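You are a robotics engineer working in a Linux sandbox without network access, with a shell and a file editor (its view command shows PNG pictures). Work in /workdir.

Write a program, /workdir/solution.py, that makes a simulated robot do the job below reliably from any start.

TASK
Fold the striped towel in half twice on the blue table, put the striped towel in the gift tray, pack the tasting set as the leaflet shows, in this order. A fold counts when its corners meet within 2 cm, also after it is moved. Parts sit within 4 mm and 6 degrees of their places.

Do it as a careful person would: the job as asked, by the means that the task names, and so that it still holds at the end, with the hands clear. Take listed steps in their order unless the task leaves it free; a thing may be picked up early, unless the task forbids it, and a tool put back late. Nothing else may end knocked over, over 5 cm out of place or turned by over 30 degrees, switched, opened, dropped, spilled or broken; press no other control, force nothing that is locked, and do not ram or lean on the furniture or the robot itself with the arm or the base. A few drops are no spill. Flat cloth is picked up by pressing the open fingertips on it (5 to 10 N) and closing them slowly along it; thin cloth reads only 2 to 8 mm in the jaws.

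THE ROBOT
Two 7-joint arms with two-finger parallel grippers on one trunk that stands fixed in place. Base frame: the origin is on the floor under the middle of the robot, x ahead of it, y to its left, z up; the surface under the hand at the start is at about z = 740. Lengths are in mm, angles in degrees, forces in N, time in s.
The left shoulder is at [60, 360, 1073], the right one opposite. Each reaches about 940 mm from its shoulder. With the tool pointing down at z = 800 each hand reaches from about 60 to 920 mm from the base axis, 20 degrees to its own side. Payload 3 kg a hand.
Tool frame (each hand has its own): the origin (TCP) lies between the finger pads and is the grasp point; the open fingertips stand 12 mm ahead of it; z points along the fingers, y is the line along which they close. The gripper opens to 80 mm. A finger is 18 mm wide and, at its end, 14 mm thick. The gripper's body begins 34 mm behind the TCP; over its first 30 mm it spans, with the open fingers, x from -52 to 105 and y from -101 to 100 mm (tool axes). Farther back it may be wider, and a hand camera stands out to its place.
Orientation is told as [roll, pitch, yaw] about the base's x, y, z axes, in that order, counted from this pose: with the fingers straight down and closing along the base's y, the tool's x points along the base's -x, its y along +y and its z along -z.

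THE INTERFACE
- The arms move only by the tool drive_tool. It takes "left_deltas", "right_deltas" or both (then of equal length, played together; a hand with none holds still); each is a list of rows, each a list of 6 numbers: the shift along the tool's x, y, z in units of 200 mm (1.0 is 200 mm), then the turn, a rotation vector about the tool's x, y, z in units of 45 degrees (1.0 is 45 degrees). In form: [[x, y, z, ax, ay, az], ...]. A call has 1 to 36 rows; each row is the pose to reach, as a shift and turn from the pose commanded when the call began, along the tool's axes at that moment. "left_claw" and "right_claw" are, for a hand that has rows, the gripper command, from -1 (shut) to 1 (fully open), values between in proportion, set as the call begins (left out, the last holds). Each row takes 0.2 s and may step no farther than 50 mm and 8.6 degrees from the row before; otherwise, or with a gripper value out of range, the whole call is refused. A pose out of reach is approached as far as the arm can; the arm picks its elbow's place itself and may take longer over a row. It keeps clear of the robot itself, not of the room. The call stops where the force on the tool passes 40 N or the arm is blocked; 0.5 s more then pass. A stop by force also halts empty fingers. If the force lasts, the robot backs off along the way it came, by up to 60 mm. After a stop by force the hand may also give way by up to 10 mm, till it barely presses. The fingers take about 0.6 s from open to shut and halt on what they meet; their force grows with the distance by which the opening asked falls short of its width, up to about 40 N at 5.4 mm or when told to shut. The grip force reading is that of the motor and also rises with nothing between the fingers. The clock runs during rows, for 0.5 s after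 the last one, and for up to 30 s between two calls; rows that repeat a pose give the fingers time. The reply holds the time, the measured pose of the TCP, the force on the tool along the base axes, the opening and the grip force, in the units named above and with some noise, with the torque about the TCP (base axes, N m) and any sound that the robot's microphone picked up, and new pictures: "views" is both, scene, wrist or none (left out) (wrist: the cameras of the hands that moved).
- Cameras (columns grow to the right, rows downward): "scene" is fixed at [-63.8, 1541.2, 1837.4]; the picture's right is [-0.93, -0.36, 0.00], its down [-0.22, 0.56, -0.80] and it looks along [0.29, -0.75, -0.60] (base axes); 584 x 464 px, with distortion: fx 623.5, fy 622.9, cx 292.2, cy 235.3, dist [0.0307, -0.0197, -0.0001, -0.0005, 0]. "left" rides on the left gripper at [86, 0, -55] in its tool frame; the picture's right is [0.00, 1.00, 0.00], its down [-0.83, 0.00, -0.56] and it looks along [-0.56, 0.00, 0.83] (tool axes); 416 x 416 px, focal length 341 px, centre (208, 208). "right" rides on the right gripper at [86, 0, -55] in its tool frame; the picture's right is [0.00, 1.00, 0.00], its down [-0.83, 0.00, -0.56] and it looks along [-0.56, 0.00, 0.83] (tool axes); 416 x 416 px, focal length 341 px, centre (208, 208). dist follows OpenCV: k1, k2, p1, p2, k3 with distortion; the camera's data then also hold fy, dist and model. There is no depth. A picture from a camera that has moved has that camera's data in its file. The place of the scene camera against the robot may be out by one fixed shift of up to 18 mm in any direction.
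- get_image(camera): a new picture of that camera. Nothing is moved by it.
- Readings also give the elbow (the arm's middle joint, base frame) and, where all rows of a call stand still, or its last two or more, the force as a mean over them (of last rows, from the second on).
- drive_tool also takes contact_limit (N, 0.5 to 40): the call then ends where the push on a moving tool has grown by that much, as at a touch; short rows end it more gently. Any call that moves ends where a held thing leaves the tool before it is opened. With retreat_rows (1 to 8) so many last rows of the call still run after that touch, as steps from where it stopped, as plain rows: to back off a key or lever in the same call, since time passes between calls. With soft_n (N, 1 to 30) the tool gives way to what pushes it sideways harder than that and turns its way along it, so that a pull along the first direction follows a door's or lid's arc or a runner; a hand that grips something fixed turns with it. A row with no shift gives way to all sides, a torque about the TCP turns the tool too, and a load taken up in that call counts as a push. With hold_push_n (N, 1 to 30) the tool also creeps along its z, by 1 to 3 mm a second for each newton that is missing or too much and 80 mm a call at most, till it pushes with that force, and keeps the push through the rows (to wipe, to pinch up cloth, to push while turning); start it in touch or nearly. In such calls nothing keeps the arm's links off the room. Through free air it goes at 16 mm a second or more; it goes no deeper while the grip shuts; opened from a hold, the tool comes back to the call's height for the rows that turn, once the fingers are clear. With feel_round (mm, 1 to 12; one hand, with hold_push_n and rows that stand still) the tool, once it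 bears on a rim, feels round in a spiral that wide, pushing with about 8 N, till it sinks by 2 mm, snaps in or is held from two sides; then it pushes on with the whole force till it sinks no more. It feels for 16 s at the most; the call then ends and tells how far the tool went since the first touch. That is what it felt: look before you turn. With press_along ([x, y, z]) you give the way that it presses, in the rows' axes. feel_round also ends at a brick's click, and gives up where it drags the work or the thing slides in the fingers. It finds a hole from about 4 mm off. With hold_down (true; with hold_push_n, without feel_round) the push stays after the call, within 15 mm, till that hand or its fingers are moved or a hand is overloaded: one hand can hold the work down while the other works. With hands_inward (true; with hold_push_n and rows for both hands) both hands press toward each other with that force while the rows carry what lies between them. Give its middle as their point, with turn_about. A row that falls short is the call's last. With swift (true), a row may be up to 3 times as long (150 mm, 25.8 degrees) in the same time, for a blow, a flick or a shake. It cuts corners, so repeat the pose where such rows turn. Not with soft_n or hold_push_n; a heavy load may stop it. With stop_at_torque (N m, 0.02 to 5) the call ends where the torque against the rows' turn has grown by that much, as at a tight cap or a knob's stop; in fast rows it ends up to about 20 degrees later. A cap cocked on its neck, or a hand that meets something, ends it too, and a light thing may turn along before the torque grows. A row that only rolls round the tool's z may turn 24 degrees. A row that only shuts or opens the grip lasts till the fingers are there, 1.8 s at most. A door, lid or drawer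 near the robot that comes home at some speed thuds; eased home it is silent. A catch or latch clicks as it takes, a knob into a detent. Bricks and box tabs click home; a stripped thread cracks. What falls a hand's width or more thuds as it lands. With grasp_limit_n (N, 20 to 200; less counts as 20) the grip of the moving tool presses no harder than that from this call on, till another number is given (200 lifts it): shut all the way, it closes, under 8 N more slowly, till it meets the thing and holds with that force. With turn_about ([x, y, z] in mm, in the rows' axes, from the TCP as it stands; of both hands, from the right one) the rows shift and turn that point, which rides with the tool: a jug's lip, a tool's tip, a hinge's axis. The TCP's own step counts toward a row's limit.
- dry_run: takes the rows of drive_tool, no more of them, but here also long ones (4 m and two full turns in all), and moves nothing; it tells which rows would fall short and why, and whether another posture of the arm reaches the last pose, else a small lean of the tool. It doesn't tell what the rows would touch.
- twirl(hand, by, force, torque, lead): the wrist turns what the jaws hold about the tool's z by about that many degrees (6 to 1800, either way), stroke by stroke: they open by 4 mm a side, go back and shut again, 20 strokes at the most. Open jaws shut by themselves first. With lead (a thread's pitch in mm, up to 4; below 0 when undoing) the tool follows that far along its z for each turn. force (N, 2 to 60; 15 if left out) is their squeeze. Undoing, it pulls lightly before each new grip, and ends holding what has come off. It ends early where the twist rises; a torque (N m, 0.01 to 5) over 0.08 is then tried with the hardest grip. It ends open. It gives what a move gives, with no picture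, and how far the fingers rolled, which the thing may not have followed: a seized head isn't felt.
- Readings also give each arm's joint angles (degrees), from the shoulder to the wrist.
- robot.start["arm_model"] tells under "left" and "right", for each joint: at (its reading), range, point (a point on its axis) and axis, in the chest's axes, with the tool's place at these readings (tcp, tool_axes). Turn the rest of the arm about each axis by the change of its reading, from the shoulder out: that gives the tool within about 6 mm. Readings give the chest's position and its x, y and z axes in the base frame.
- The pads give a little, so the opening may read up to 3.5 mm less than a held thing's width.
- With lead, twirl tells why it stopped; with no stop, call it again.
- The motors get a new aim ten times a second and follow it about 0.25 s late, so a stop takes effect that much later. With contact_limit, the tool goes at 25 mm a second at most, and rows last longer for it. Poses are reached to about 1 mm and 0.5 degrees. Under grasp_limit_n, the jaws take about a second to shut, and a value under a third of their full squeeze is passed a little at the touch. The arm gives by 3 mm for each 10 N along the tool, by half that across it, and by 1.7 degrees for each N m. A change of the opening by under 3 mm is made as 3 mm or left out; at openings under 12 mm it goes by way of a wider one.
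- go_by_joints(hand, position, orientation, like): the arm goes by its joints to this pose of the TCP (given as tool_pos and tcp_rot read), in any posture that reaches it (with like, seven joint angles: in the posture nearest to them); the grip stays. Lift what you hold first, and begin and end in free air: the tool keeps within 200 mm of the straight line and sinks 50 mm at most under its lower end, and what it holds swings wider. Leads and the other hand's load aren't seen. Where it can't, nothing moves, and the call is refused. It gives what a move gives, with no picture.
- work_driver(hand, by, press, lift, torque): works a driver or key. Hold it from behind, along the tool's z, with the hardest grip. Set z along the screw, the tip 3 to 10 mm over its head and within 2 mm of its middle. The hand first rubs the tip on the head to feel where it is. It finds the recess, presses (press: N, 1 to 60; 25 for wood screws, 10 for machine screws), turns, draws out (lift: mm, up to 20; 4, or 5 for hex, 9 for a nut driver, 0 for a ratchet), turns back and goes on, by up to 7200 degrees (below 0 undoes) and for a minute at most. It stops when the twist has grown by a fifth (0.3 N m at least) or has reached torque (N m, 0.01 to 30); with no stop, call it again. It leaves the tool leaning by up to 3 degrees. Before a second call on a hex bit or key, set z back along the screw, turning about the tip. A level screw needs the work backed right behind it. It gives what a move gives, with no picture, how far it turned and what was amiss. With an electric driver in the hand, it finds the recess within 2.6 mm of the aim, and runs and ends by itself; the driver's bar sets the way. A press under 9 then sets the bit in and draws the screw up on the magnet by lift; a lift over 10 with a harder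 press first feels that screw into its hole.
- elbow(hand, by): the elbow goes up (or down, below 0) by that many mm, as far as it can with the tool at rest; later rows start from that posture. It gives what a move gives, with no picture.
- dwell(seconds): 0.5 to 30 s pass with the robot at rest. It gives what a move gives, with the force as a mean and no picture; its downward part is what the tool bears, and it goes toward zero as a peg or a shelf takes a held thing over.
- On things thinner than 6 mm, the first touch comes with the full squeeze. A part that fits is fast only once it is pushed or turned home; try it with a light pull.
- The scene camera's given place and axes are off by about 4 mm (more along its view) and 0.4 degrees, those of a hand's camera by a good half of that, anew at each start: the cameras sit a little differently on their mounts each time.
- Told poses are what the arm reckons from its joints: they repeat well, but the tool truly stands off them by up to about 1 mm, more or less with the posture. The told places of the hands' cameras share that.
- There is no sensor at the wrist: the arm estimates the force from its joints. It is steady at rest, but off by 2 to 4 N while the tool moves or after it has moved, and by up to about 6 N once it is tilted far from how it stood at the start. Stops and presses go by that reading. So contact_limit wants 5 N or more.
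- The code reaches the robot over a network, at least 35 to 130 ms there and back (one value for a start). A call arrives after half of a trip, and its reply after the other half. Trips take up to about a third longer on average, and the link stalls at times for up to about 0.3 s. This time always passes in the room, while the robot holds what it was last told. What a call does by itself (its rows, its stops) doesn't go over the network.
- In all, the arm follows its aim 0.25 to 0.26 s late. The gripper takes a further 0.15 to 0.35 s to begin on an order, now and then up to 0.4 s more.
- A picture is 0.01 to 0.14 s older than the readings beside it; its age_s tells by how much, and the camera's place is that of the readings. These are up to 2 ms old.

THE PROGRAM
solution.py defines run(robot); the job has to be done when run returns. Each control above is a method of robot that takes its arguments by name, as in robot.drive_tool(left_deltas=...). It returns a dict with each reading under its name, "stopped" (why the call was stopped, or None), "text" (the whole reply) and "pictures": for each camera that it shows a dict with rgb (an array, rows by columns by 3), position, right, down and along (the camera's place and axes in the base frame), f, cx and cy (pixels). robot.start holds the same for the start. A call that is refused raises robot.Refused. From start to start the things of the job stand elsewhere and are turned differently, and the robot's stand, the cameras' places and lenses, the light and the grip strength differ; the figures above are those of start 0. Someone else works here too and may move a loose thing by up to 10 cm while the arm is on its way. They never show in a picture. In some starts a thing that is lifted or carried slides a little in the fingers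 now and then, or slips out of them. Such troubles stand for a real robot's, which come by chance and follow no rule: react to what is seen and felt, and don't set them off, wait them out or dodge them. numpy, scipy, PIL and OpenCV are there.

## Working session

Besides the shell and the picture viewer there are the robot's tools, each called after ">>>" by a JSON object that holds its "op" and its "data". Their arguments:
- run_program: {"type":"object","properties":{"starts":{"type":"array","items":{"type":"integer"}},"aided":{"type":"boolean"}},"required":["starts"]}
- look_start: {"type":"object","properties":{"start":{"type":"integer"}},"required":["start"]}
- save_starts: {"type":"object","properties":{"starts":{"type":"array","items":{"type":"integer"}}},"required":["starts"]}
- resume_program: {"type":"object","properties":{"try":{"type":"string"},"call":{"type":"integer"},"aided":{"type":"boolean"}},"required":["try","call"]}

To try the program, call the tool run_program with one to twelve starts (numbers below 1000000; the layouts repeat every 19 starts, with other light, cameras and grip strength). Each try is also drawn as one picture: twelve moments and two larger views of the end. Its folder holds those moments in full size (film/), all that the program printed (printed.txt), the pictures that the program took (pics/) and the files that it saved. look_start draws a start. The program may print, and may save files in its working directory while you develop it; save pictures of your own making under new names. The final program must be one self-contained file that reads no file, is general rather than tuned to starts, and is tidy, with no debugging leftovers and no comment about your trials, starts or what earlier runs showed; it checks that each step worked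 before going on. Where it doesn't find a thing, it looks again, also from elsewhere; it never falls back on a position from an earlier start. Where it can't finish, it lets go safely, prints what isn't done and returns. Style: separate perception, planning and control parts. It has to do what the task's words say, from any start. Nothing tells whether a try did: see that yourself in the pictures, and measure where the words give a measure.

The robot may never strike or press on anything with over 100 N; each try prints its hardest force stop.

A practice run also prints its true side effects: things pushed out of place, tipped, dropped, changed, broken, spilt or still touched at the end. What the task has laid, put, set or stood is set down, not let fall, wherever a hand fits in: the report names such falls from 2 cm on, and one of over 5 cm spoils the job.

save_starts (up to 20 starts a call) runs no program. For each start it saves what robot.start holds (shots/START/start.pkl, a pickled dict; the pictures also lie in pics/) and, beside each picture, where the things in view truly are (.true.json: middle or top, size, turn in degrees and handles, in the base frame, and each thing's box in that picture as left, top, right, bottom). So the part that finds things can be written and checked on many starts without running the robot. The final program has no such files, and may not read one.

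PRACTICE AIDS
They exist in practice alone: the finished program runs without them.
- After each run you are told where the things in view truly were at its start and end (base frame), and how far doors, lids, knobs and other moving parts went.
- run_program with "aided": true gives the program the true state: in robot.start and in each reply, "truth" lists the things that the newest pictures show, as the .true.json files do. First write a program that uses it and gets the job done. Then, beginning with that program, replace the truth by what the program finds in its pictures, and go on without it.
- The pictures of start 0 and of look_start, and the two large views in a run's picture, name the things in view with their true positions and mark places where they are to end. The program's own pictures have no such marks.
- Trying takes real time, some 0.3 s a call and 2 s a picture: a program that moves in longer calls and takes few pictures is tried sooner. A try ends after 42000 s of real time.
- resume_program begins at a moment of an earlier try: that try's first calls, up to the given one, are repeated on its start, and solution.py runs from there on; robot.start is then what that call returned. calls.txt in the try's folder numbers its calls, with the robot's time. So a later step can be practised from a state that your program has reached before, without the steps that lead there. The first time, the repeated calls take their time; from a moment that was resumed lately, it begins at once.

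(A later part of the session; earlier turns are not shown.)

```bash
cd /workdir; sed -n 45,200p src/g_scene.py; sed -n 1,125p src/h_plan.py
```

```text
        return [part for part in parts if but_at is None or apart(centre(part), but_at) > 20]

    def update(self, found):
        """Takes in newly found loose parts and forgets any that were thought to stand in their places."""
        kept = {name: part for name, part in self.loose.items()
                if all(apart(centre(part), centre(new)) > 38 for new in found.values())}
        self.loose = {**kept, **found}

    def move_tray(self, tray):
        self.tray = tray
        self.packed = {name: upright(name, tray.hole(SEATS[name].hole), SEATS[name].home) for name in self.packed}

    def is_home(self, part):
        seat = SEATS[part.name]
        return tilt(part) < 10 and norm(part.foot - above(self.tray.hole(seat.hole), seat.home)) < 7

    def is_possible(self, part):
        """Whether a part could be there: in its seat, or else clear of the clutter and the packed parts."""
        beneath = [other for other in self.packed.values() if apart(centre(part), other.foot) < 40]
        on_top = all(hull(part)[:, 2].min() > hull(other)[:, 2].max() - 3 for other in beneath)
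        return self.is_home(part) or (on_top and self.from_clutter(part.foot) > 15)

    def supports(self, name):
        """Places and heights in the tray at which a part could rest."""
        grid, tray = MAP[::16, ::16, :2], self.tray
        return [*((place, 13.0 if tray.contains(place, 0) else INSERT_TOP) for place in grid[tray.covers(grid, 10)]),
                *((tray.hole(index), TRAY_FLOOR) for index in (-1, 0, 1)), (tray.hole(SEATS[name].hole), SEATS[name].home),
                *((part.foot[:2], hull(part)[:, 2].max() - TABLE) for part in self.packed.values())]

    def find_parts(self, views, lost=None):
        """The loose parts that the views show; one that was lost may also lie fallen over or in the tray."""
        places = [place for place in likely_places(views, self.table)
                  if self.from_clutter(place) > 0 and not self.tray.covers(place, 10)]
        guesses = [upright(name, place) for name in KINDS if name not in (*self.packed, lost) for place in places]
        if lost:
            supports = [(place, 0.0) for place in places] + self.supports(lost)
            guesses += [part for place, height in supports for part in stances(lost, place, height)]
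        return recognise(views, guesses, 25, self.is_possible, lambda part: 0.33 if part.name == lost else 0.5)


def measure_seat(view, scene, name):
    """The exact place of the hole or of the part that a part goes into, and the share of its rims found."""
    seat = SEATS[name]
    if seat.base:
        base = measure_standing(view, scene.packed[seat.base])
        return Fit(base.foot[:2], base.score)
    return fit_outline([view], hole_outline, scene.tray.hole(seat.hole), [5.0, 5.0], (12, 6, 3), gilding)


def lies_in_tray(patch, tray):
    """Whether the towel's patch lies within the tray's compartment."""
    return patch is not None and tray.contains(MAP[patch], 8).mean() > 0.93


# ======================================================================================
# Planning
# ======================================================================================

# ---------------------------------------------------------------- poses, reach and room

CLUTTER_HEIGHT, TRAY_HEIGHT = 280.0, 24.0
FEASIBLE = 40.0  # the highest cost of a pose that can still be taken


def shifted(pose, shift):
    return pose[0] + shift, pose[1]


def backed(pose, distance):
    """The pose drawn back along the fingers."""
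    return shifted(pose, -distance * pose[1][:, 2])


def look_pose(target, distance, yaw, pitch):
    """The pose from which the hand's camera has a point in the middle of its picture."""
    rotation = attitude(yaw, pitch)
    return target - rotation @ (CAMERA_AT + distance * CAMERA_ALONG), rotation


def twisted(hand, place, twist):
    """The yaw that is turned inward by a twist from the line that leads from a shoulder to a place."""
    return bearing(place[:2] - SHOULDER[hand]) - SIDE[hand] * twist


def wrist_angles(hand, pose):
    """The tool's twist, pitch and roll."""
    roll, pitch, yaw = Rotation.from_matrix(pose[1] @ attitude(0)).as_euler("xyz", degrees=True)
    return np.array([wrap(SIDE[hand] * (twisted(hand, pose[0], 0) - yaw), 45), pitch, roll])


def strain(hand, pose):
    """How far a pose lies outside the arm's easy reach."""
    wrist = backed(pose, 212)[0]
    radius = apart(wrist, SHOULDER[hand])
    stretch = max(325 - radius, np.hypot(radius - 88, wrist[2] - 1073) - 690, 0)
    return stretch + 2 * max(abs(wrist_angles(hand, pose)[0] - 45) - 150, 0)


def overreach(hand, places):
    """How far places lie too deep in the other arm's half."""
    return np.maximum(-SIDE[hand] * places[..., 1] - 150, 0)


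def lattice(xs, ys, z):
    return np.stack(np.meshgrid(xs, ys, [z]), -1).reshape(-1, 3)


def hand_points(opening):
    """Points on the underside of the hand's body, camera and fingers, in the tool's axes."""
    across = opening / 2 + np.array([0, 14, 26])
    return np.concatenate([lattice([-26, 0, 26], np.linspace(-101, 101, 9), -36),
                           lattice([-52], [-16, 16], -33), lattice([65, 85, 105], [-14, 14], -42),
                           lattice([-11, 11], [-across[2], across[2]], -15),
                           lattice([-9, 9], np.r_[-across[:2], across[:2]], 12)])


def placed(points, pose):
    return pose[0] + points @ pose[1].T


def obstacles(scene, points, but_at=None):
    """For the tray and each part: the level distances of points from it, and the z of its top."""
    parts = [(apart(points, centre(part)) - PART_RADIUS, hull(part)[:, 2].max()) for part in scene.parts(but_at)]
    return [(scene.tray.outside(points), TABLE + TRAY_HEIGHT), *parts]


def clutter_gap(scene, points):
    return np.maximum(scene.from_clutter(points), points[..., 2] - TABLE - CLUTTER_HEIGHT).min(-1)


def cost(scene, hand, poses, opening, but_at=None):
    """How near the worst of some poses comes to other things and to the end of the arm's reach."""
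    def of(pose):
        points = placed(hand_points(opening), pose)
        gaps = [np.maximum(distances, points[:, 2] - height).min() for distances, height in obstacles(scene, points, but_at)]
        shares = [strain(hand, pose) / 20, 1 - clutter_gap(scene, points) / 20, *(1 - np.array(gaps) / 11)]
        return FEASIBLE * (np.clip(shares, 0, None) ** 2).sum()

    return max(map(of, poses))


def route(scene, hand, start, goal, points, lowest):
    """Poses that carry the points from start to goal, round the shoulder and the clutter and low over the rest."""
    first, last = wrist_angles(hand, start), wrist_angles(hand, goal)
    inmost = min(350, apart(start[0], SHOULDER[hand]), apart(goal[0], SHOULDER[hand]))

    def level(bulge, early, late):
        pieces = max((apart(start[0], goal[0]) + bulge) / 35, np.abs(last - first).max() / 6.5 / (late - early))
        for t in np.linspace(0, 1, int(pieces) + 2):
            position = (1 - t) * start[0] + t * goal[0] - X * bulge * np.sin(np.pi * t)
            outward = position[:2] - SHOULDER[hand]
            position[:2] = SHOULDER[hand] + outward * max(1, inmost / norm(outward))
            twist, pitch, roll = first + (last - first) * np.clip((t - early) / (late - early), 0, 1)
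            yield position, attitude(twisted(hand, position, twist), pitch, roll)

    def effort(poses):
        gaps = clutter_gap(scene, np.array([placed(points, pose) for pose in poses]))
        return len(poses) + ((30 - gaps).clip(0) ** 2).sum() / 15

    def rise(pose):
        under = placed(points, pose)
        floor = np.max([np.where(distances < 15, height, TABLE) for distances, height in obstacles(scene, under)], 0)
        return max((floor + 18 - under[:, 2]).max(), TABLE + lowest - pose[0][2])

    poses = min((list(level(bulge, *spell)) for bulge in (0, 70, 140) for spell in ((0, 1), (0, 0.5), (0.5, 1))), key=effort)
    needed = np.array([pose[0][2] + rise(pose) for pose in poses])
    needed[[0, -1]] = np.maximum(needed[[0, -1]], (start[0][2], goal[0][2]))
    slope = max(22, abs(goal[0][2] - start[0][2]) / len(poses))
    steps = np.abs(np.subtract.outer(np.arange(len(poses)), np.arange(len(poses))))
    heights = (needed - slope * (steps - 1).clip(0)).max(1)
    return [(np.r_[position[:2], height], rotation) for (position, rotation), height in zip(poses, heights)] + [goal]


def rest_pose(hand, aside, height=260.0):
    """A relaxed pose, some way out to the hand's own side."""
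    place = np.array([400.0, SIDE[hand] * max(aside, 400.0)])
    return above(place, height), attitude(twisted(hand, place, 0))
```

```bash
cd /workdir; cat src/i_rig.py; sed -n 1,250p src/j_job.py
```

```text
# ======================================================================================
# Control
# ======================================================================================

def rotation_vector(start, end):
    return Rotation.from_matrix(start.T @ end).as_rotvec()


def rows_along(paths, step, spin):
    """Poses that lead the hands through their paths together, at most a step and a spin apart."""
    count = max(map(len, paths.values()))
    paths = {hand: path + path[-1:] * (count - len(path)) for hand, path in paths.items()}
    rows = {hand: [] for hand in paths}
    for k in range(count - 1):
        legs = {hand: (path[k + 1][0] - path[k][0], rotation_vector(path[k][1], path[k + 1][1])) for hand, path in paths.items()}
        pieces = int(np.ceil(max(max(norm(shift) / step, np.degrees(norm(swing)) / spin, 1) for shift, swing in legs.values())))
        for hand, (shift, swing) in legs.items():
            position, rotation = paths[hand][k]
            rows[hand] += [(position + t * shift, rotation @ Rotation.from_rotvec(t * swing).as_matrix())
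                           for t in np.arange(1, pieces + 1) / pieces]
    return rows


class Rig:
    """The two hands and their cameras."""

    def __init__(self, robot):
        self.robot, self.readings = robot, robot.start
        self.cameras = {hand: Camera() for hand in HANDS}
        self.heard_snap = False

    def pose(self, hand):
        roll, pitch, yaw = self.readings[hand + "_tcp_rot"]
        return np.array(self.readings[hand + "_tool_pos"], float), attitude(yaw, pitch, roll)

    def gap(self, hand):
        return self.readings[hand + "_finger_gap"]

    def play(self, rows, jaws=None, **options):
        """One call of the robot, with the jaws' opening in mm; tells why it was stopped, if it was."""
        for hand, poses in rows.items():
            position, rotation = self.pose(hand)
            options[hand + "_deltas"] = [np.r_[(p - position) @ rotation / 200, rotation_vector(rotation, r) * 4 / np.pi].tolist()
                                         for p, r in poses]
            if jaws is not None:
                options[hand + "_claw"] = float(jaws / 40 - 1)
        self.readings = self.robot.drive_tool(**options)
        self.heard_snap |= "snap" in self.readings["text"]
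        return self.readings["stopped"]

    def stay(self, hands, rows=1, **options):
        return self.play({hand: [self.pose(hand)] * rows for hand in hands}, **options)

    def set_jaws(self, hands, opening, **options):
        """Opens or shuts the jaws; as a stop by force halts them, they are then told again."""
        if self.stay(hands, jaws=opening, **options):
            self.stay(hands, 2, jaws=opening)

    def move(self, paths, step=45.0, spin=7.5, **options):
        """Moves hands along paths; tells whether the touch that was felt for came."""
        rows = rows_along({hand: [self.pose(hand), *path] for hand, path in paths.items()}, step, spin)
        for first in range(0, max(map(len, rows.values())), 36):
            batch = {hand: poses[first:first + 36] for hand, poses in rows.items()}
            stopped = self.play(batch, **options)
            if stopped and "as much as was asked" in stopped:
                return True
            if stopped:
                raise Trouble(stopped.split(";")[0])
            if "short by" in self.readings["text"] and any(norm(self.pose(hand)[0] - batch[hand][-1][0]) > 8 for hand in batch):
                raise Trouble("a pose is out of reach")
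        return False

    def shift(self, hands, *shifts, **options):
        """Moves hands through places given from where they are."""
        return self.move({hand: [shifted(self.pose(hand), shift) for shift in shifts] for hand in hands}, **options)

    def feel(self, hand, pose, step=4.0):
        """Goes slowly toward a pose; tells whether something was met."""
        return self.move({hand: [pose]}, step, contact_limit=6)

    def look(self, *hands):
        self.stay(hands, views="wrist")
        return [self.cameras[hand].view(self.readings["pictures"][hand], self.pose(hand), self.gap(hand)) for hand in hands]

    def press_on_cloth(self, hand, pose, opening, push, **options):
        """Sets the open fingertips on the cloth that lies at a pose."""
        self.move({hand: [shifted(pose, Z * 17)]}, 12, jaws=opening)
        self.stay([hand], 5, hold_push_n=push, **options)

    def pinch(self, hand, pose, opening, push):
        """Gathers the cloth that lies at a pose, a little below the hand, between the fingertips."""
        for more in (0, 2, 4):
            self.press_on_cloth(hand, pose, opening, push + more)
            self.set_jaws([hand], 0, grasp_limit_n=30, hold_push_n=push + more)
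            if self.gap(hand) > 1.5:
                return
            self.move({hand: [self.pose(hand)] * 3 + [shifted(pose, Z * 45)]}, jaws=opening)
        raise Trouble("the towel could not be pinched")

    def is_contorted(self, hand):
        """Whether the elbow has drifted far from the upright plane of the arm."""
        return np.abs(self.readings[hand + "_joint angles"][2:5:2]).max() > 25

    def straighten(self, hand):
        """Brings the arm back to its plain posture, with the tool where it is."""
        _, shoulder, _, elbow, _, wrist, _ = self.readings[hand + "_joint angles"]
        pose = self.pose(hand)
        like = [-SIDE[hand] * twisted(hand, pose[0], 0), -abs(shoulder), 0, elbow, 0, wrist, -wrist_angles(hand, pose)[0]]
        self.readings = self.robot.go_by_joints(hand=hand, position=pose[0].tolist(),
                                                orientation=list(self.readings[hand + "_tcp_rot"]), like=[*map(float, like)])


# ======================================================================================
# The job
# ======================================================================================

class Worker:
    """Gets the hands about the table and finds out what is on it."""

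    def __init__(self, robot):
        self.rig, self.scene = Rig(robot), None
        self.held = {}  # by hand, the part in its jaws, in the tool's axes
        self.lost_at = {}  # by name, where a part was last

    def way(self, hand, goal):
        points, lowest = hand_points(70), 110
        if hand in self.held:
            points, lowest = np.vstack([points, hull(self.held[hand])]), 0
        return route(self.scene, hand, self.rig.pose(hand), goal, points, lowest)

    def go(self, goals, **options):
        self.rig.move({hand: self.way(hand, goal) for hand, goal in goals.items()}, **options)

    def rest(self, hand, aside=0.0):
        """Takes an empty hand out of the way, to its own side."""
        contorted, aside = self.rig.is_contorted(hand), max(aside, SIDE[hand] * self.rig.pose(hand)[0][1])
        self.go({hand: rest_pose(hand, aside, 340 if contorted else 240)})
        if contorted:
            with suppress(self.rig.robot.Refused):
                self.rig.straighten(hand)

    def travel(self, hand, goal, **options):
        """Takes one hand anywhere; the other makes room first."""
        if self.rig.is_contorted(hand) and hand not in self.held:
            self.rest(hand)
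        other, way = OTHER[hand], self.way(hand, goal)
        aside = max(SIDE[other] * position[1] for position, _ in way) + 330
        if SIDE[other] * self.rig.pose(other)[0][1] < aside:
            self.rest(other, aside + 25)
        self.rig.move({hand: way}, **options)

    def look_from(self, poses):
        """Views from a pair of poses that are high enough to be reached in a straight line."""
        self.rig.move({hand: [pose] for hand, pose in poses.items()}, jaws=64)
        return self.rig.look(*HANDS)

    def survey(self):
        views = []
        for ahead, aside in ((520, 295), (650, 200), (600, 450)):
            views += self.look_from({hand: look_pose(above((ahead, SIDE[hand] * aside), 0), 600, 0, 26) for hand in HANDS})
            table = find_table(views)
            towel = table and find_cloth(views, table, 2)
            if towel is not None:
                break
        else:
            raise Trouble("the table and the towel were not found")
        for poses in survey_poses(table, strip_middle(towel)):
            views += self.look_from(poses)
        table, tray = find_table(views), find_tray(views)
        if tray is None:
            views += self.look_from(survey_poses(table, strip_middle(towel) - 150)[0])
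            tray = find_tray(views)
        if tray is None:
            raise Trouble("the tray was not found")
        self.scene = Scene(views, table, tray, towel)
        self.scene.loose = self.scene.find_parts(views)

    def watch(self, target, distance, twists):
        """Views of a point, from several sides, by the nearer hand."""
        hand, views = min(HANDS, key=lambda each: apart(target, SHOULDER[each])), []
        for twist in twists:
            self.travel(hand, watch_pose(self.scene, hand, target, distance, twist), jaws=64)
            views += self.rig.look(hand)
        return views

    def find(self, name):
        """Where a loose part is; if that is not known, it is looked for where it was last, then all over the table."""
        scene = self.scene
        places = [self.lost_at[name]] if name in self.lost_at else []
        places += [(scene.table.edge + ahead, y) for y, ahead in ((350, 180), (350, 450), (0, 250), (-400, 150), (-400, 420))]
        for place in places:
            if name not in scene.loose:
                scene.update(scene.find_parts(self.watch(above(place, 20), 450, (-25, 45)), name))
        if name not in scene.loose:
            raise Trouble(f"the {name} was not found")
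        return scene.loose[name]

    def watch_tray(self, twists):
        """Views of the whole tray, whose place is taken anew from them."""
        tray = self.scene.tray
        views = self.watch(above(0.3 * tray.middle + 0.7 * tray.compartment(), 15), 470, twists)
        self.scene.move_tray(find_tray(views) or tray)
        return views


class Packer(Worker):
    """Handles the parts of the tasting set."""

    def confirm(self, hand, part):
        """The exact place of a part below the hand, if it is still about there."""
        view, = self.rig.look(hand)
        rough = refine([view], [paint_likeness(view)], part, 15, 3.0)
        exact = measure_standing(view, rough) if tilt(part) < 10 else rough
        if rough.score < 0.25 or exact.score < (0.5 if tilt(part) < 10 else 0.35):
            raise Trouble(f"the {part.name} is not where it should be")
        return exact

    def pick(self, name, option):
        rig, hand, part = self.rig, option.hand, self.scene.loose[name]
        self.travel(hand, hover_pose(part, option), jaws=opening_for(part))
        self.lost_at[name] = self.scene.loose.pop(name).foot
        part = self.confirm(hand, part)
        rig.move({hand: [hover_pose(part, option, 24)]}, 30)
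        part = self.confirm(hand, part)
        pose = grip_pose(part, option)
        rig.move({hand: [hover_pose(part, option, 18)]})
        if rig.feel(hand, pose, 5) and norm(rig.pose(hand)[0] - pose[0]) > 4 + 6 * (hull(part)[:, 2].min() > TABLE + 1):
            raise Trouble(f"the fingers met something at the {name}")
        rig.set_jaws([hand], 0, grasp_limit_n=25)
        if rig.gap(hand) < 12 or (tilt(part) < 10 and abs(rig.gap(hand) - KINDS[name].width + 1) > 3.5):
            raise Trouble(f"the jaws missed the {name}")
        held = in_tool(part, rig.pose(hand))
        self.held[hand] = held._replace(foot=held.foot - Y * centre(held)[1])

    def measure_grip(self, hand, view):
        """Checks how the part sits in the jaws."""
        held = self.held[hand]
        if self.rig.gap(hand) < KINDS[held.name].width - 6:
            raise Trouble(f"the {held.name} has slipped out")
        part = measure_held(view, in_base(held, view.tool))
        self.held[hand] = in_tool(part, view.tool)
        return self.held[hand]

    def release(self, hand, rise, opening=0.0):
        part = in_base(self.held.pop(hand), self.rig.pose(hand))
        self.lost_at[part.name] = part.foot
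        self.rig.set_jaws([hand], max(self.rig.gap(hand) + 11, opening))
        self.rig.move({hand: [backed(self.rig.pose(hand), rise)]}, 25)

    def set_down(self, hand, spot):
        rig, name = self.rig, self.held[hand].name
        option = table_option(self.scene, hand, upright(name, spot), [wrist_angles(hand, rig.pose(hand))[1]])
        self.travel(hand, grip_pose(upright(name, spot, 22), option))
        held = self.measure_grip(hand, *rig.look(hand))
        rig.feel(hand, setting_pose(held, rig.pose(hand), spot - Z * 5))
        self.scene.loose[name] = upright(name, in_base(held, rig.pose(hand)).foot)
        self.release(hand, 50)

    def stand_up(self, name):
        """Takes a fallen part one step toward standing on its foot."""
        grip, landing = righting(self.scene, self.scene.loose[name])
        self.pick(name, grip)
        self.travel(grip.hand, shifted(landing, Z * 22))
        self.rig.feel(grip.hand, shifted(landing, -Z * 8))
        self.release(grip.hand, 60, 76)

    def is_seated(self, hand):
        part = in_base(self.held[hand], self.rig.pose(hand))
        return part.foot[2] - TABLE < 0.6 * SEATS[part.name].home + 0.4 * SEATS[part.name].entry

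    def insert(self, option):
        """Lowers the part in the jaws into its seat; if it catches, it feels round, and then aims anew."""
        rig, scene, hand = self.rig, self.scene, option.hand
        name = self.held[hand].name
        seat = SEATS[name]
        for _ in range(4):
            self.travel(hand, aim_pose(name, scene.tray.hole(seat.hole), option))
            view, = rig.look(hand)
            held, target = self.measure_grip(hand, view), measure_seat(view, scene, name)
            if target.support < 0.5:
                self.watch_tray((-25, 45))
                continue
            scene.move_tray(scene.tray._replace(middle=scene.tray.middle + target.values - scene.tray.hole(seat.hole)))
            over = setting_pose(held, view.tool, above(target.values, seat.entry + 4))
            rig.move({hand: [shifted(over, Z * 56), over]}, 30)
            rig.move({hand: [over]})
            rig.feel(hand, shifted(over, Z * (seat.home - seat.entry - 8)), 2.5)
            if not self.is_seated(hand):
                rig.stay([hand], 2, hold_push_n=8, feel_round=2.5)
            if self.is_seated(hand):
                return
        raise Trouble(f"the {name} does not go in")

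    def press_home(self, hand, lid):
        """Presses a caddy's lid down with the fingertips, ever harder, till it snaps on."""
        rig = self.rig
        home = (lid.foot + Z * (tallness(lid.name) + 12), rig.pose(hand)[1])
        rig.move({hand: [shifted(home, Z * 16)] * 3}, jaws=20)
        rig.feel(hand, shifted(home, -Z * 3))
        if rig.pose(hand)[0][2] > home[0][2] + 5:
            raise Trouble(f"the {lid.name} lies askew")
        for push in (12, 30):
            if not rig.heard_snap:
                rig.stay([hand], 8, hold_push_n=push)
        if not rig.heard_snap:
            rig.play({hand: [shifted(rig.pose(hand), -Z * depth) for depth in np.linspace(1, 16, 16)]})
        rig.shift([hand], Z * 30)

    def finish(self, name, option):
        """Presses a part home if it needs that, and checks that it sits in its seat."""
        scene, hand, seat = self.scene, option.hand, SEATS[name]
        home = upright(name, scene.tray.hole(seat.hole), seat.home)
        if seat.snaps:
            self.press_home(hand, home)
        self.travel(hand, aim_pose(name, home.foot, option), jaws=64)
        part = measure_standing(*self.rig.look(hand), home)
        if part.score < 0.5 or apart(part.foot, home.foot) > 5:
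            raise Trouble(f"the {name} is not in its seat")
        scene.packed[name] = part

    def pack(self, name):
        """Packs a part, or else brings it within reach of the hand that can."""
        scene, part = self.scene, self.scene.loose[name]
        seatings = sorted(seat_option(scene, hand, name) for hand in HANDS)
        self.rig.heard_snap = False
        if scene.is_home(part):
            self.travel(seatings[0].hand, hover_pose(scene.loose.pop(name), seatings[0], 40))
            return self.finish(name, seatings[0])
        for seating in seatings:
            grip = table_option(scene, seating.hand, part, [seating.pitch])
            if grip.cost < FEASIBLE / 2 and seating.cost < seatings[0].cost + FEASIBLE / 2:
                self.pick(name, grip)
                self.insert(seating)
                self.release(grip.hand, 30)
                return self.finish(name, seating)
        grip, spot = relocation(scene, name, [seatings[0].hand])
        self.pick(name, grip)
        self.set_down(grip.hand, spot)

    def put_away(self, hand):
        """Sets the part in the jaws down on a free spot, or failing that where the hand is."""
        rig, part = self.rig, in_base(self.held[hand], self.rig.pose(hand))
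        if tilt(part) < 30:
            with suppress(Trouble):
                return self.set_down(hand, free_spot(self.scene, part.name, part.foot, [hand])[0])
        if rig.gap(hand) > 8:
            height = hull(in_base(self.held[hand], rig.pose(hand)))[:, 2].min() - TABLE
            rig.feel(hand, shifted(rig.pose(hand), -Z * (height + 5)))

    def free_hands(self):
        """Lets go of whatever is still in the jaws and lifts the open hands."""
        rig = self.rig
        for hand in HANDS:
            if hand in self.held:
                rig.stay([hand], 6)
            with suppress(Trouble):
                if hand in self.held and rig.gap(hand) > 8:
                    self.put_away(hand)
            if hand in self.held:
                self.lost_at[self.held.pop(hand).name] = rig.pose(hand)[0]
```

```bash
cd /workdir; sed -n 250,440p src/j_job.py; cat dev/wrap.py dev/x_drop.py dev/lib.py dev/build.sh dev/ed.py dev/v3.py
```

```text
                self.lost_at[self.held.pop(hand).name] = rig.pose(hand)[0]
            if rig.pose(hand)[0][2] < TABLE + 150:
                rig.set_jaws([hand], max(rig.gap(hand), 66))
                with suppress(Trouble):
                    rig.move({hand: [backed(rig.pose(hand), 60)]}, 25)

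    def keep_at(self, name, step, done):
        """Takes a step with a part till the aim is reached; after any trouble the part is found and stood up again."""
        for _ in range(12):
            part = self.find(name)
            if tilt(part) < 10 and done(part):
                return
            try:
                (step if tilt(part) < 10 else self.stand_up)(name)
            except Trouble as trouble:
                print(f"Trying again: {trouble}.")
                self.free_hands()
            if name in self.scene.packed:
                return
        raise Trouble(f"the {name} could not be handled")

    def pack_set(self):
        for name in SEATS:
            self.keep_at(name, self.pack, lambda part: False)


class Folder(Packer):
    """Handles the towel."""

    def move_aside(self, name):
        """Takes a part out of the way of the folding; the other hand holds the towel down if the part touches it."""
        rig, scene = self.rig, self.scene
        part, (grip, spot) = scene.loose[name], relocation(scene, name, least_y=folding_limit(scene)[1] + 15)
        self.pick(name, grip)
        if scene.touches_towel(part):
            other, (anchor, pull) = OTHER[grip.hand], parting(scene, part)
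            self.go({other: backed(anchor, 45)}, jaws=50)
            rig.press_on_cloth(other, anchor, 50, 9, hold_down=True)
            rig.shift([grip.hand], Z * 1.5, pull + Z * 1.5, step=6)
            rig.shift([grip.hand], Z * 30, step=15)
            rig.move({other: [backed(anchor, 120)]})
        self.set_down(grip.hand, spot)

    def clear_for_folding(self):
        far, left = folding_limit(self.scene)
        for name in SEATS:
            self.keep_at(name, self.move_aside, lambda part: part.foot[0] > far or part.foot[1] > left)

    def inspect_towel(self, place, folds):
        """Measures the towel, which is expected near a place and folded so often; tells how often it is."""
        scene = self.scene
        for _ in range(3):
            self.go(close_poses(place), jaws=64)
            views = self.rig.look(*HANDS)
            scene.table = measure_edge(views, scene.table)
            corners = find_cloth(views, scene.table, 2 * 2 ** folds)
            if corners is not None and count_folds(corners) is not None:
                scene.towel = corners
                return count_folds(corners)
            place = place + (50, 0) if corners is None else corners.mean(0) + (20, 0)
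        raise Trouble("the towel does not lie as it should")

    def fold_once(self):
        rig, plan = self.rig, first_fold(self.scene)
        rig.shift(["left"], Y * 120, jaws=42)
        for hand in HANDS[::-1]:
            self.go({hand: shifted(plan[hand][0], Z * 45)}, jaws=42)
            rig.pinch(hand, plan[hand][0], 42, 6)
        rig.move({hand: hang + hang[-1:] * 3 for hand, (_, hang, _) in plan.items()}, 25)
        rig.move({hand: lay for hand, (_, _, lay) in plan.items()}, 20)
        rig.set_jaws(HANDS, 40)
        rig.shift(HANDS, (0, -8, 20), Z * 170, step=25)
        rig.shift(["left"], (-60, 240, 60))
        return np.mean([lay[-1][0][:2] for _, _, lay in plan.values()], 0) + (0, STRIP_WIDTH / 2), 1

    def draw_to_edge(self):
        """Slides the strip till its near end overhangs the table's edge."""
        rig, strip = self.rig, self.scene.towel
        pose, shift = (above(strip[:2].mean(0) + (44, 0), 1), attitude(0)), 1.04 * slide_to_edge(self.scene.table, strip)
        self.go({"left": shifted(close_poses(strip.mean(0))["left"], Y * 120), "right": shifted(pose, Z * 34)}, jaws=50)
        rig.press_on_cloth("right", pose, 50, 5)
        rig.shift(["right"], X * shift, X * shift, step=6, hold_push_n=5)
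        rig.shift(["right"], Z * 60, step=25)
        return strip.mean(0) + (shift, 0), 1

    def scoop_up(self, plan):
        """Takes the overhanging end of the strip in both hands; if one misses it, it is let go again."""
        rig = self.rig
        ways_in = {hand: [shifted(scoop[0], (70, SIDE[hand] * 30, 50)), *scoop[:2]] for hand, (scoop, _, _) in plan.items()}
        rig.move({hand: way[:1] for hand, way in ways_in.items()}, jaws=80)
        rig.move({hand: way[1:] for hand, way in ways_in.items()}, 25)
        rig.move({hand: scoop[2:3] for hand, (scoop, _, _) in plan.items()}, 12)
        rig.move({hand: scoop[3:] for hand, (scoop, _, _) in plan.items()}, 6, 3)
        for opening in plan["left"][1]:
            rig.move({hand: [rig.pose(hand), closing[opening]] for hand, (_, closing, _) in plan.items()}, 9, jaws=opening)
        if min(map(rig.gap, HANDS)) < 1.3:
            rig.set_jaws(HANDS, 80)
            rig.move({hand: way[::-1] for hand, way in ways_in.items()}, 25)
            raise Trouble("the jaws missed the towel's end")

    def fold_again(self):
        rig, strip = self.rig, self.scene.towel
        plan = second_fold(self.scene.table, strip)
        self.scoop_up(plan)
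        rig.move({hand: page[:3] for hand, (_, _, page) in plan.items()}, 20)
        rig.move({hand: page[3:] for hand, (_, _, page) in plan.items()}, 15)
        far, (right, left) = strip[2:, 0].mean(), strip[2:, 1]
        ends = [blue_begins([view], far + 6, right + 8, left - 8, 2, (18, 8, 3)) for view in rig.look(*HANDS)]
        rig.move({hand: [page_landing(hand, rig.pose(hand), np.clip(end, far - 3, far + 18))] for hand, end in zip(HANDS, ends)}, 12)
        rig.set_jaws(HANDS, 24)
        rig.move({hand: page_retreat(hand, rig.pose(hand)) for hand in HANDS}, 15)
        rig.move({hand: [shifted(rig.pose(hand), (0, SIDE[hand] * 70, 60))] for hand in HANDS})
        return strip[2:].mean(0) - (PACKAGE_DEPTH / 2, 0), 2

    def let_go_of_towel(self):
        """Lowers the hands that pinch the towel, opens them and lifts them."""
        rig = self.rig
        hands = [hand for hand in HANDS if rig.gap(hand) < 12]
        if hands:
            with suppress(Trouble):
                rig.move({hand: [shifted(rig.pose(hand), Z * min(TABLE + 45 - rig.pose(hand)[0][2], 0))] for hand in hands}, 20)
            rig.set_jaws(hands, 36)
            rig.shift(hands, Z * 120)

    def fold_towel(self):
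        expected = self.scene.towel.mean(0), 0
        for _ in range(9):
            folds = self.inspect_towel(*expected)
            if folds == 2:
                return
            at_edge = abs(slide_to_edge(self.scene.table, self.scene.towel)) < 3.5
            try:
                expected = self.fold_once() if folds == 0 else self.fold_again() if at_edge else self.draw_to_edge()
            except Trouble as trouble:
                print(f"Trying again: {trouble}.")
                self.let_go_of_towel()
                self.free_hands()
        raise Trouble("the towel could not be folded")

    def lay_in_tray(self):
        rig, scene = self.rig, self.scene
        corner, facing = scene.towel[1], DIAGONAL
        for _ in range(3):
            pinch, path = drag_to_tray(scene, corner, facing)
            try:
                self.travel("right", shifted(pinch, Z * 42), jaws=56)
                rig.pinch("right", pinch, 56, 8)
                rig.move({"right": path}, 25)
            except Trouble as trouble:
                print(f"Trying again: {trouble}.")
            corner = rig.pose("right")[0]
            self.let_go_of_towel()
            views = self.watch_tray([30])
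            if lies_in_tray(cloth_patch(views, scene.table, 15), scene.tray):
                return
            patch = cloth_patch(self.watch(above(corner, 10), 520, (-25, 45)), scene.table, 10)
            if patch is None:
                break
            corner = min(rectangle(patch), key=lambda each: apart(each, corner))
            facing = wrap(bearing(corner - rectangle(patch).mean(0)), -90)
        raise Trouble("the towel does not lie within the tray")

    def check_result(self):
        scene, views = self.scene, self.watch_tray([30])
        if not lies_in_tray(cloth_patch(views, scene.table, 15), scene.tray):
            raise Trouble("the towel no longer lies within the tray")
        likenesses = [paint_likeness(view) for view in views]
        for name in set(SEATS) - {seat.base for seat in SEATS.values()}:
            if best_match(views, likenesses, scene.packed[name], 6, 1.5).score < 0.25:
                raise Trouble(f"the {name} is no longer in its seat")


def run(robot):
    worker = Folder(robot)
    steps = [("look at the table", worker.survey), ("make room for folding", worker.clear_for_folding),
             ("fold the towel twice", worker.fold_towel), ("put the towel in the tray", worker.lay_in_tray),
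             ("pack the tasting set", worker.pack_set), ("check the result", worker.check_result)]
    try:
        while steps:
            steps[0][1]()
            steps.pop(0)
    except (Trouble, robot.Refused) as trouble:
        print(f"Stopped: {trouble}. Not done: {', '.join(what for what, _ in steps)}.")
    if worker.scene:
        worker.free_hands()
        for hand in HANDS:
            with suppress(Trouble):
                worker.rest(hand)


# ---- development logging
import pickle as _pk, inspect as _in, time as _t, traceback as _tb, builtins as _b
_LOG=open('log.txt','w'); _S=dict(rig=None,shots=[],truth=None,calls=0)
np.set_printoptions(precision=1,suppress=True,linewidth=250,legacy='1.25')
def log(*a):
    r=_S['rig']; _LOG.write('%5.1f #%d '%(r.readings['time'] if r else 0,_S['calls'])+' '.join(str(x) for x in a)+'\n'); _LOG.flush()
def print(*a): log('PRINT',*a); _b.print('t%.0f'%_S['rig'].readings['time'],*a)
def _things():
    t=_S['truth']; return (t['things'] if isinstance(t,dict) else t) or []
def _stack(): return [f.function for f in _in.stack(0)[2:] if f.function not in('w','run','_run','<lambda>','<module>','<dictcomp>','<listcomp>') and not f.function.startswith('_')][:6]
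def _fmt(x):
    if isinstance(x,Part): return '%s %s tilt %.1f sc %.2f'%(x.name,x.foot-Z*TABLE*(x.foot[2]>500),np.degrees(np.arccos(min(1,abs(x.axes[2,2])))),x.score)
    if isinstance(x,Option): return '(%s yaw %.0f pitch %.0f cost %.0f)'%(x.hand,x.yaw,x.pitch,x.cost)
    if isinstance(x,Fit): return '%s sup %.2f'%(x.values,x.support)
    if isinstance(x,dict): return '; '.join(_fmt(v) for v in x.values())
    if isinstance(x,np.ndarray): return str(x.round(1).tolist())
    if isinstance(x,(View,Scene,list,Worker)) or callable(x): return ''
    return str(x)
def _near(p):
    L=[o for o in _things() if 'centre' in o and 'size' in o and o['size'][0]<60]
    if not L: return ''
    o=min(L,key=lambda o:norm(np.array(o['centre'])-centre(p))); return 'TRUE %s d%s tilt %s'%(o['name'],(np.array(o['centre'])-centre(p)).round(1).tolist(),o['tilt'])
def _towel():
    for o in _things():
        if o['name']=='striped towel' and 'own_corners' in o:
            c=np.array(o['own_corners']); return 'TRUE %s pairs %.0f %.0f all %.0f'%(c.astype(int).tolist(),norm(c[0]-c[1]),norm(c[2]-c[3]),max(norm(p-q) for p in c for q in c))
    return ''
def _wrap(owner,name,after=None,before=False):
    f=globals()[name] if owner is None else getattr(owner,name)
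    def w(*a,**k):
        if before: log('>',name,*[t for t in map(_fmt,a) if t])
        t0=_t.process_time(); r=f(*a,**k)
        if after and after(r,*a)!='': log(' ',name,after(r,*a),'(%.1fs)'%(_t.process_time()-t0) if _t.process_time()-t0>1 else '')
        return r
    if owner is None: globals()[name]=w
    else: setattr(owner,name,w)
_play=Rig.play
def _newplay(s,rows,jaws=None,**o):
    r=_play(s,rows,jaws,**o); R=s.readings; _S['calls']+=1
    if R.get('truth') is not None:
        old=[o for o in _things() if 'centre' in o and 'own_corners' not in o]; _S['truth']=R['truth']; new=[o for o in _things() if 'centre' in o and 'own_corners' not in o]
        if [o['name'] for o in old]==[o['name'] for o in new]:
            for a,b in zip(old,new):
                if norm(np.subtract(a['centre'],b['centre']))>8 and all(apart(b['centre'],s.pose(h)[0])>25 or s.gap(h)>56 or s.gap(h)<8 for h in HANDS): log('  MOVED',a['name'],a['centre'],b['centre'],'tilt',b.get('tilt'),[s.pose(h)[0].round() for h in rows],_stack()[:3])
    extra=[l[:170] for l in R['text'].split('\n') if 'short by' in l or 'heard' in l]
    if (r and 'as much as' not in r) or extra: log('  !',(r or '')[:90],extra,[(R[h+'_tool_pos'],[int(a) for a in R[h+'_joint angles']]) for h in rows],_stack()[:4])
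    if any(f in _stack() for f in('fold_again','lay_in_tray')) and not any(f in _stack() for f in('inspect_towel','draw_to_edge','travel','watch')): log('  .',_towel(),[(np.array(R[h+'_tool_pos'])-Z*TABLE).round().tolist() for h in rows])
    for c,p in R['pictures'].items():
        _S['shots'].append(dict({k:v for k,v in p.items() if k!='rgb'},png=cv2.imencode('.png',p['rgb'])[1],tag='/'.join(_stack()[2:5]),cam=c,truth=R.get('truth'),tcp=s.pose(c),gap=s.gap(c),call=_S['calls'],time=R['time'],held=dict((h,tuple(v)) for h,v in _S['w'].held.items()),joints=R[c+'_joint angles']))
    if R['pictures'] and len(_S['shots'])%6==0: _pk.dump(_S['shots'],open('shots.pkl','wb'))
    return r
Rig.play=_newplay
_J=lambda s,h:[int(a) for a in s.readings[h+'_joint angles']]
_st=Rig.straighten
def _newst(s,h): _st(s,h); _S['calls']+=1
Rig.straighten=_newst
_wrap(Folder,'scoop_up',lambda r,s,*a:'gaps %s %s'%(s.rig.gap('left'),s.rig.gap('right')))
_wrap(Packer,'is_seated',lambda r,s,h:'' if r else 'NOT SEATED')
_wrap(Rig,'pinch',lambda r,s,h,*a:(h,s.gap(h),_J(s,h)))
_wrap(Rig,'feel',lambda r,s,h,p,*a:'%s z %.1f off %s F %s j35 %s'%(r,s.pose(h)[0][2]-TABLE,_fmt(s.pose(h)[0]-p[0]),s.readings[h+'_wrist_force'],_J(s,h)[2:5:2]))
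_wrap(None,'find_cloth',lambda r,*a:r is not None and '%s sides %s %s'%(_fmt(r),np.array(sides(r)),_towel()))
_wrap(None,'find_tray',lambda r,*a:r)
_wrap(None,'lies_in_tray',lambda r,p,t:'share_in_tray %s %s'%(p is not None and round(t.contains(MAP[p],8).mean(),2),_towel()))
_wrap(None,'blue_begins',lambda r,v,x,a,b,h,*k:'%.1f from %.1f %s'%(r,x,_towel()) if h else '')
_wrap(None,'righting',lambda r,s,p:'%s -> %s land %s'%(_fmt(p),_fmt(r[0]),_fmt(r[1][0])))
_wrap(None,'measure_seat',lambda r,*a:_fmt(r))
_wrap(None,'measure_held',lambda r,v,p:'%s moved %s %s'%(_fmt(r),_fmt((r.foot-p.foot)@v.tool[1]),_near(r)))
_wrap(None,'measure_standing',lambda r,v,p:_fmt(r)+' '+_near(r)) if 0 else None
_wrap(Scene,'find_parts',lambda r,*a:str(a[2:])+'; '.join('%s %s t%.0f %.2f'%(n,(p.foot-Z*TABLE).round().astype(int),tilt(p),p.score)+(' <'+_near(p)+'>' if n in a[2:] else '') for n,p in r.items()))
_wrap(Packer,'confirm',lambda r,s,h,p:'%s moved %.1f %s'%(_fmt(r),apart(r.foot,p.foot),_near(r)))
for _n in 'pick set_down insert free_hands stand_up'.split(): _wrap(Packer,_n,before=True)
for _n in 'fold_once fold_again lay_in_tray'.split(): _wrap(Folder,_n,before=True)
_wrap(Packer,'pack',lambda r,s,n:_fmt(s.scene.packed[n])+' '+_near(s.scene.packed[n]) if n in s.scene.packed else '')
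_wrap(Worker,'survey',lambda r,s:(s.scene.table,[np.median(c.mounts,0) for c in s.rig.cameras.values()],[len(c.mounts) for c in s.rig.cameras.values()]))
_init=Worker.__init__
def _newinit(s,robot): _init(s,robot); _S['rig']=s.rig; _S['w']=s
Worker.__init__=_newinit
_run=run
def run(robot):
    try: _run(robot)
    except Exception: log(_tb.format_exc()); raise
    finally: log('END'); _pk.dump(_S['shots'],open('shots.pkl','wb'))
_insert=Packer.insert; _SAB={}
def _sab(s,option):
    rig,hand=s.rig,option.hand; name=s.held[hand].name
    if not _SAB:
        rng=np.random.default_rng(int(abs(rig.robot.start['left_tool_pos'][1])*10)+SEED); _SAB['rng']=rng
        for n in rng.choice(list(SEATS),NDROP,replace=False): _SAB[n]=rng.choice(KINDS_OF_DROP)
    kind=_SAB.pop(name,None); rng=_SAB['rng']
    if kind is None: return _insert(s,option)
    log('SABOTAGE',name,kind); held=s.held[hand]; sc=s.scene
    def at(place,height,rot): return resting(name,place[:2],height,rot@held.axes).foot-rot@held.foot,rot
    if kind=='carry':
        goal=aim_pose(name,sc.tray.hole(SEATS[name].hole),option); way=s.way(hand,goal)
        ks=[k for k,p in enumerate(way[:-3]) if sc.tray.covers(p[0],70)] or [len(way)//2]; k=int(rng.choice(ks))
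        s.travel(hand,way[k]); rig.move({hand:way[k+1:k+5]},jaws=76); rig.stay([hand],jaws=0); raise Trouble('sabotage')
    if kind=='aim': s.travel(hand,aim_pose(name,sc.tray.hole(SEATS[name].hole),option))
    elif kind=='towel': p=sc.tray.compartment()+rng.uniform(-50,50,2); s.travel(hand,at(p,55,attitude(twisted(hand,p,0),rng.uniform(0,30))))
    elif kind=='rim': p=sc.tray.compartment()+heading(sc.tray.row)[:2]*104*np.sign(heading(sc.tray.row)[1]); s.travel(hand,at(p,44,attitude(twisted(hand,p,0),option.pitch)))
    else:
        p=free_spot(sc,name,np.array([500,SIDE[hand]*100.]),[hand],room=150,reach=560)[0]
        s.travel(hand,at(p,35 if kind=='side' else 90,attitude(twisted(hand,p,rng.uniform(-40,40)),option.pitch+(60 if 'lid' not in name else 85))))
    rig.stay([hand],3,jaws=75); rig.shift([hand],Z*40); rig.stay([hand],jaws=0)
    raise Trouble('sabotage')
Packer.insert=_sab
SEED=0; NDROP=3; KINDS_OF_DROP=['aim','carry','carry','carry','towel','rim','side','high']
import sys,glob,re,os; sys.path.insert(0,'/workdir/dev')
from util import truth,layout,get,start
from shots import load,montage,disp
from col import T,allruns
for f in sorted(glob.glob('/workdir/src/[a-z]_*.py')): exec(compile(open(f).read(),f,'exec'))
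np.set_printoptions(precision=2,suppress=True,linewidth=200)
import pickle
try: MOUNTS=pickle.load(open('/workdir/tmp/mounts.pkl','rb'))
except Exception: MOUNTS={}
def views(run,s,raw=False):
    L=load(run,s); bal={}; out=[]
    for p in L:
        if p['cam'] not in HANDS: continue
        if p['cam'] not in bal: bal[p['cam']]=table_balance(View(p,p['tcp'],p['gap']))
        v=View(p,p['tcp'],p['gap'],np.zeros(3) if raw else MOUNTS.get((s,p['cam']),np.zeros(3)),bal[p['cam']]); v.tag=p['tag']; v.cam=p['cam']; v.truth=T(p) if p['truth'] else None; out.append(v)
    return out
def runsof(r): return sorted(int(re.search(r'start(\d+)',f).group(1)) for f in glob.glob(f'/workdir/runs/{r}_start*/shots.pkl'))
def named(t):
    o={}
    for n,k in(('tasting cup','cup'),('cup infuser','infuser'),('cup lid','cup lid')):
        for q in get(t,n): o[k]=q
    for n,k in(('tea caddy','caddy'),('caddy lid','lid')):
        q=get(t,n)
        if len(q)==2: o['green '+k],o['red '+k]=q
    return o
def show(v,marks=(),label='',k=1):
    im=np.clip(v.image[...,::-1]*330,0,255).astype(np.uint8); im=cv2.resize(im,None,fx=k,fy=k)
    for pts,col in marks:
        for u in (np.reshape(pts,(-1,2))+.5)*k:
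            if np.all(np.abs(u)<5000): cv2.circle(im,(int(u[0]),int(u[1])),1,col,-1)
    im=im[::-1,::-1].copy(); cv2.putText(im,label,(3,410*k),0,.6*k,(0,255,255),2); return im
def dviews(run,s):
    cams={h:Camera() for h in HANDS}; out=[]
    for p in load(run,s):
        v=cams[p['cam']].view(p,p['tcp'],p['gap']); v.p=p; v.truth=T(p) if p['truth'] else None; out.append(v)
    return out
def truepart(v,c): return min([o for o in v.truth if 'centre' in o and 'size' in o and o['size'][0]<60],key=lambda o:norm(np.array(o['centre'])-c))
#!/bin/bash
# build.sh [extra files...]  -> solution.py ; "final" builds without logging
cd /workdir
if [ "$1" = final ]; then cat src/[a-z]_*.py > solution.py; else cat src/[a-z]_*.py dev/wrap.py "$@" > solution.py; fi
python3 -m pyflakes solution.py 2>/dev/null | grep -v "redefinition\|imported but" ; python3 -c "import ast;ast.parse(open('/workdir/solution.py').read())" && wc -l solution.py
def sub(f,a,b):
    f='/workdir/'+f; s=open(f).read(); assert s.count(a)>=1,(f,a); open(f,'w').write(s.replace(a,b))
def cut(f,a,b,new):
    f='/workdir/'+f; s=open(f).read(); i=s.index(a); j=s.index(b,i) if b else len(s); open(f,'w').write(s[:i]+new+s[j:])
exec(open('/workdir/dev/lib.py').read())
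V=[v for v in dviews('032',139) if v.p['time']>250]
print([(v.p['call'],v.p['cam']) for v in V])
V=V[-4:]
ims=[show(v,[(v.project(hull(upright('red caddy',(599,-469),9))),(0,255,0))],str(v.p['call'])) for v in V]
cv2.imwrite('/workdir/tmp/a.png',np.hstack(ims))
for k in (0,2):
    vs=V[k:k+2]; lk=[paint_likeness(v) for v in vs]
    for h in (9,13): print(best_match(vs,lk,upright('red caddy',(599,-469),h),6,1.5)[1::2],[round(best_match([v],[l],upright('red caddy',(599,-469),h),6,1.5).score,2) for v,l in zip(vs,lk)])
```

```bash
cd /workdir; cut -c1-260 runs/040_start144/log.txt | tail -40; ls runs/040_start144 runs/040_start144/film
```

```text
 10.7 #6   survey (Table(edge=239.33297580532405, right=-267.0, left=660.0), [array([-2.3,  1.9, -1. ]), array([ 2.4,  0.7, -3. ])], [3, 3]) (5.9s)
 19.6 #8   find_cloth [[310.5, 280.4], [289.3, -108.5], [589.0, -124.8], [607.4, 265.1]] sides [298.7 389.9] TRUE [[311, 282, 741], [293, -112, 742], [589, -127, 741], [608, 268, 741]] pairs 394 395 all 495 
 19.6 #8 > fold_once
 29.3 #13   pinch ('right', 2.5, [45, 31, 12, 131, -21, 18, 79]) 
 40.9 #17   pinch ('left', 3.2, [23, 39, 5, 112, -7, 27, 30]) 
 58.8 #24   find_cloth [[273.9, 116.4], [274.1, -82.2], [572.2, -84.9], [571.9, 115.9]] sides [298.  199.7] TRUE [[275, 116, 743], [277, 113, 741], [574, 112, 741], [573, 115, 743]] pairs 4 4 all 299 
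 72.9 #31   find_cloth [[240.0, 115.4], [240.0, -82.6], [521.5, -85.0], [519.7, 116.7]] sides [280.6 199.9] TRUE [[224, 116, 736], [226, 113, 734], [522, 113, 741], [522, 116, 743]] pairs 4 4 all 298 
 72.9 #31 > fold_again
 76.0 #32   . TRUE [[224, 116, 736], [226, 113, 734], [522, 113, 741], [522, 116, 743]] pairs 4 4 all 298 [[318.0, 123.0, 174.0], [319.0, -85.0, 174.0]]
 78.5 #33   . TRUE [[224, 116, 736], [226, 113, 734], [522, 113, 741], [522, 116, 743]] pairs 4 4 all 298 [[248.0, 93.0, 49.0], [248.0, -56.0, 49.0]]
 79.9 #34   . TRUE [[224, 116, 736], [226, 113, 734], [522, 113, 741], [522, 116, 743]] pairs 4 4 all 298 [[254.0, 94.0, 6.0], [254.0, -55.0, 5.0]]
 82.5 #35   . TRUE [[242, 109, 778], [241, 107, 771], [522, 113, 741], [522, 116, 743]] pairs 7 4 all 283 [[274.0, 92.0, 44.0], [274.0, -57.0, 45.0]]
 84.3 #36   . TRUE [[245, 109, 780], [243, 107, 773], [522, 113, 741], [522, 116, 743]] pairs 8 4 all 281 [[263.0, 93.0, 40.0], [262.0, -55.0, 40.0]]
 85.9 #37   . TRUE [[245, 108, 781], [243, 106, 774], [522, 113, 741], [522, 116, 743]] pairs 8 4 all 281 [[251.0, 94.0, 35.0], [252.0, -55.0, 36.0]]
 87.7 #38   . TRUE [[238, 110, 776], [239, 107, 773], [522, 113, 741], [521, 116, 743]] pairs 4 4 all 286 [[240.0, 94.0, 31.0], [240.0, -56.0, 30.0]]
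 87.7 #38   scoop_up gaps 2.9 2.5 
 90.5 #39   . TRUE [[391, 115, 890], [390, 113, 888], [527, 112, 741], [527, 115, 743]] pairs 3 4 all 202 [[391.0, 99.0, 144.0], [391.0, -51.0, 144.0]]
 93.4 #40   . TRUE [[488, 114, 814], [487, 112, 812], [527, 112, 741], [527, 115, 743]] pairs 3 4 all 83 [[486.0, 98.0, 69.0], [486.0, -50.0, 69.0]]
 94.1 #41   . TRUE [[488, 115, 814], [486, 112, 812], [527, 112, 741], [527, 115, 743]] pairs 4 4 all 83 [[486.0, 99.0, 69.0], [486.0, -50.0, 69.0]]
 94.1 #41   blue_begins 525.5 from 526.6 TRUE [[488, 115, 814], [486, 112, 812], [527, 112, 741], [527, 115, 743]] pairs 4 4 all 83 
 94.1 #41   blue_begins 519.5 from 526.6 TRUE [[488, 115, 814], [486, 112, 812], [527, 112, 741], [527, 115, 743]] pairs 4 4 all 83 
 95.5 #42   . TRUE [[514, 114, 774], [512, 112, 772], [533, 110, 741], [533, 113, 743]] pairs 3 4 all 38 [[511.0, 98.0, 28.0], [505.0, -50.0, 28.0]]
 96.9 #43   . TRUE [[522, 113, 768], [518, 113, 764], [533, 110, 741], [533, 113, 743]] pairs 6 4 all 29 [[511.0, 99.0, 28.0], [504.0, -50.0, 28.0]]
100.3 #44   . TRUE [[533, 116, 744], [525, 115, 747], [533, 110, 741], [533, 113, 743]] pairs 9 4 all 11 [[470.0, 98.0, 178.0], [464.0, -51.0, 177.0]]
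101.5 #45   . TRUE [[533, 116, 744], [525, 115, 747], [533, 110, 741], [533, 113, 743]] pairs 9 4 all 11 [[471.0, 168.0, 239.0], [465.0, -121.0, 238.0]]
106.1 #47   find_cloth [[383.3, 128.3], [365.5, -73.2], [515.1, -86.6], [531.3, 115.4]] sides [149.4 202.5] TRUE [[533, 116, 744], [525, 115, 747], [533, 110, 741], [533, 113, 743]] pairs 9 4 all 11 
106.1 #47 > lay_in_tray
118.5 #53   . TRUE [[533, 116, 744], [525, 115, 747], [533, 110, 741], [533, 113, 743]] pairs 9 4 all 11 [[376.0, -61.0, 20.0]]
120.1 #54   . TRUE [[533, 116, 744], [525, 115, 747], [533, 110, 741], [533, 113, 743]] pairs 9 4 all 11 [[376.0, -61.0, 14.0]]
121.6 #55   . TRUE [[530, 105, 744], [520, 103, 747], [530, 100, 741], [530, 102, 743]] pairs 11 3 all 12 [[377.0, -61.0, 14.0]]
121.6 #55   pinch ('right', 4.3, [29, 25, 9, 146, -22, 9, 7]) 
126.8 #56   . TRUE [[472, -243, 749], [462, -256, 753], [470, -244, 746], [472, -243, 748]] pairs 17 3 all 17 [[475.0, -468.0, 28.0]]
127.6 #57   . TRUE [[472, -243, 749], [462, -256, 753], [470, -244, 746], [472, -243, 748]] pairs 17 3 all 17 [[475.0, -468.0, 28.0]]
128.8 #58   . TRUE [[472, -243, 749], [462, -256, 753], [470, -244, 746], [472, -243, 748]] pairs 17 3 all 17 [[475.0, -468.0, 28.0]]
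129.9 #59   . TRUE [[472, -243, 749], [462, -256, 753], [470, -244, 746], [472, -243, 748]] pairs 17 3 all 17 [[475.0, -468.0, 149.0]]
140.5 #63   find_tray Tray(middle=array([ 352.3, -255.7]), row=44.18196980646999) 
140.5 #63   lies_in_tray share_in_tray False TRUE [[472, -243, 749], [462, -256, 753], [470, -244, 746], [472, -243, 748]] pairs 17 3 all 17 
151.3 #67 PRINT Stopped: the towel does not lie within the tray. Not done: put the towel in the tray, pack the tasting set, check the result.
151.3 #67 > free_hands
155.9 #69 END
runs/040_start144:
calls.txt
film
film.png
log.txt
pics
printed.txt
shots.pkl
solution.py

runs/040_start144/film:
00_0s.png
01_11s.png
02_24s.png
03_41s.png
04_56s.png
05_68s.png
06_82s.png
07_93s.png
08_106s.png
09_127s.png
10_146s.png
11_156s.png
```

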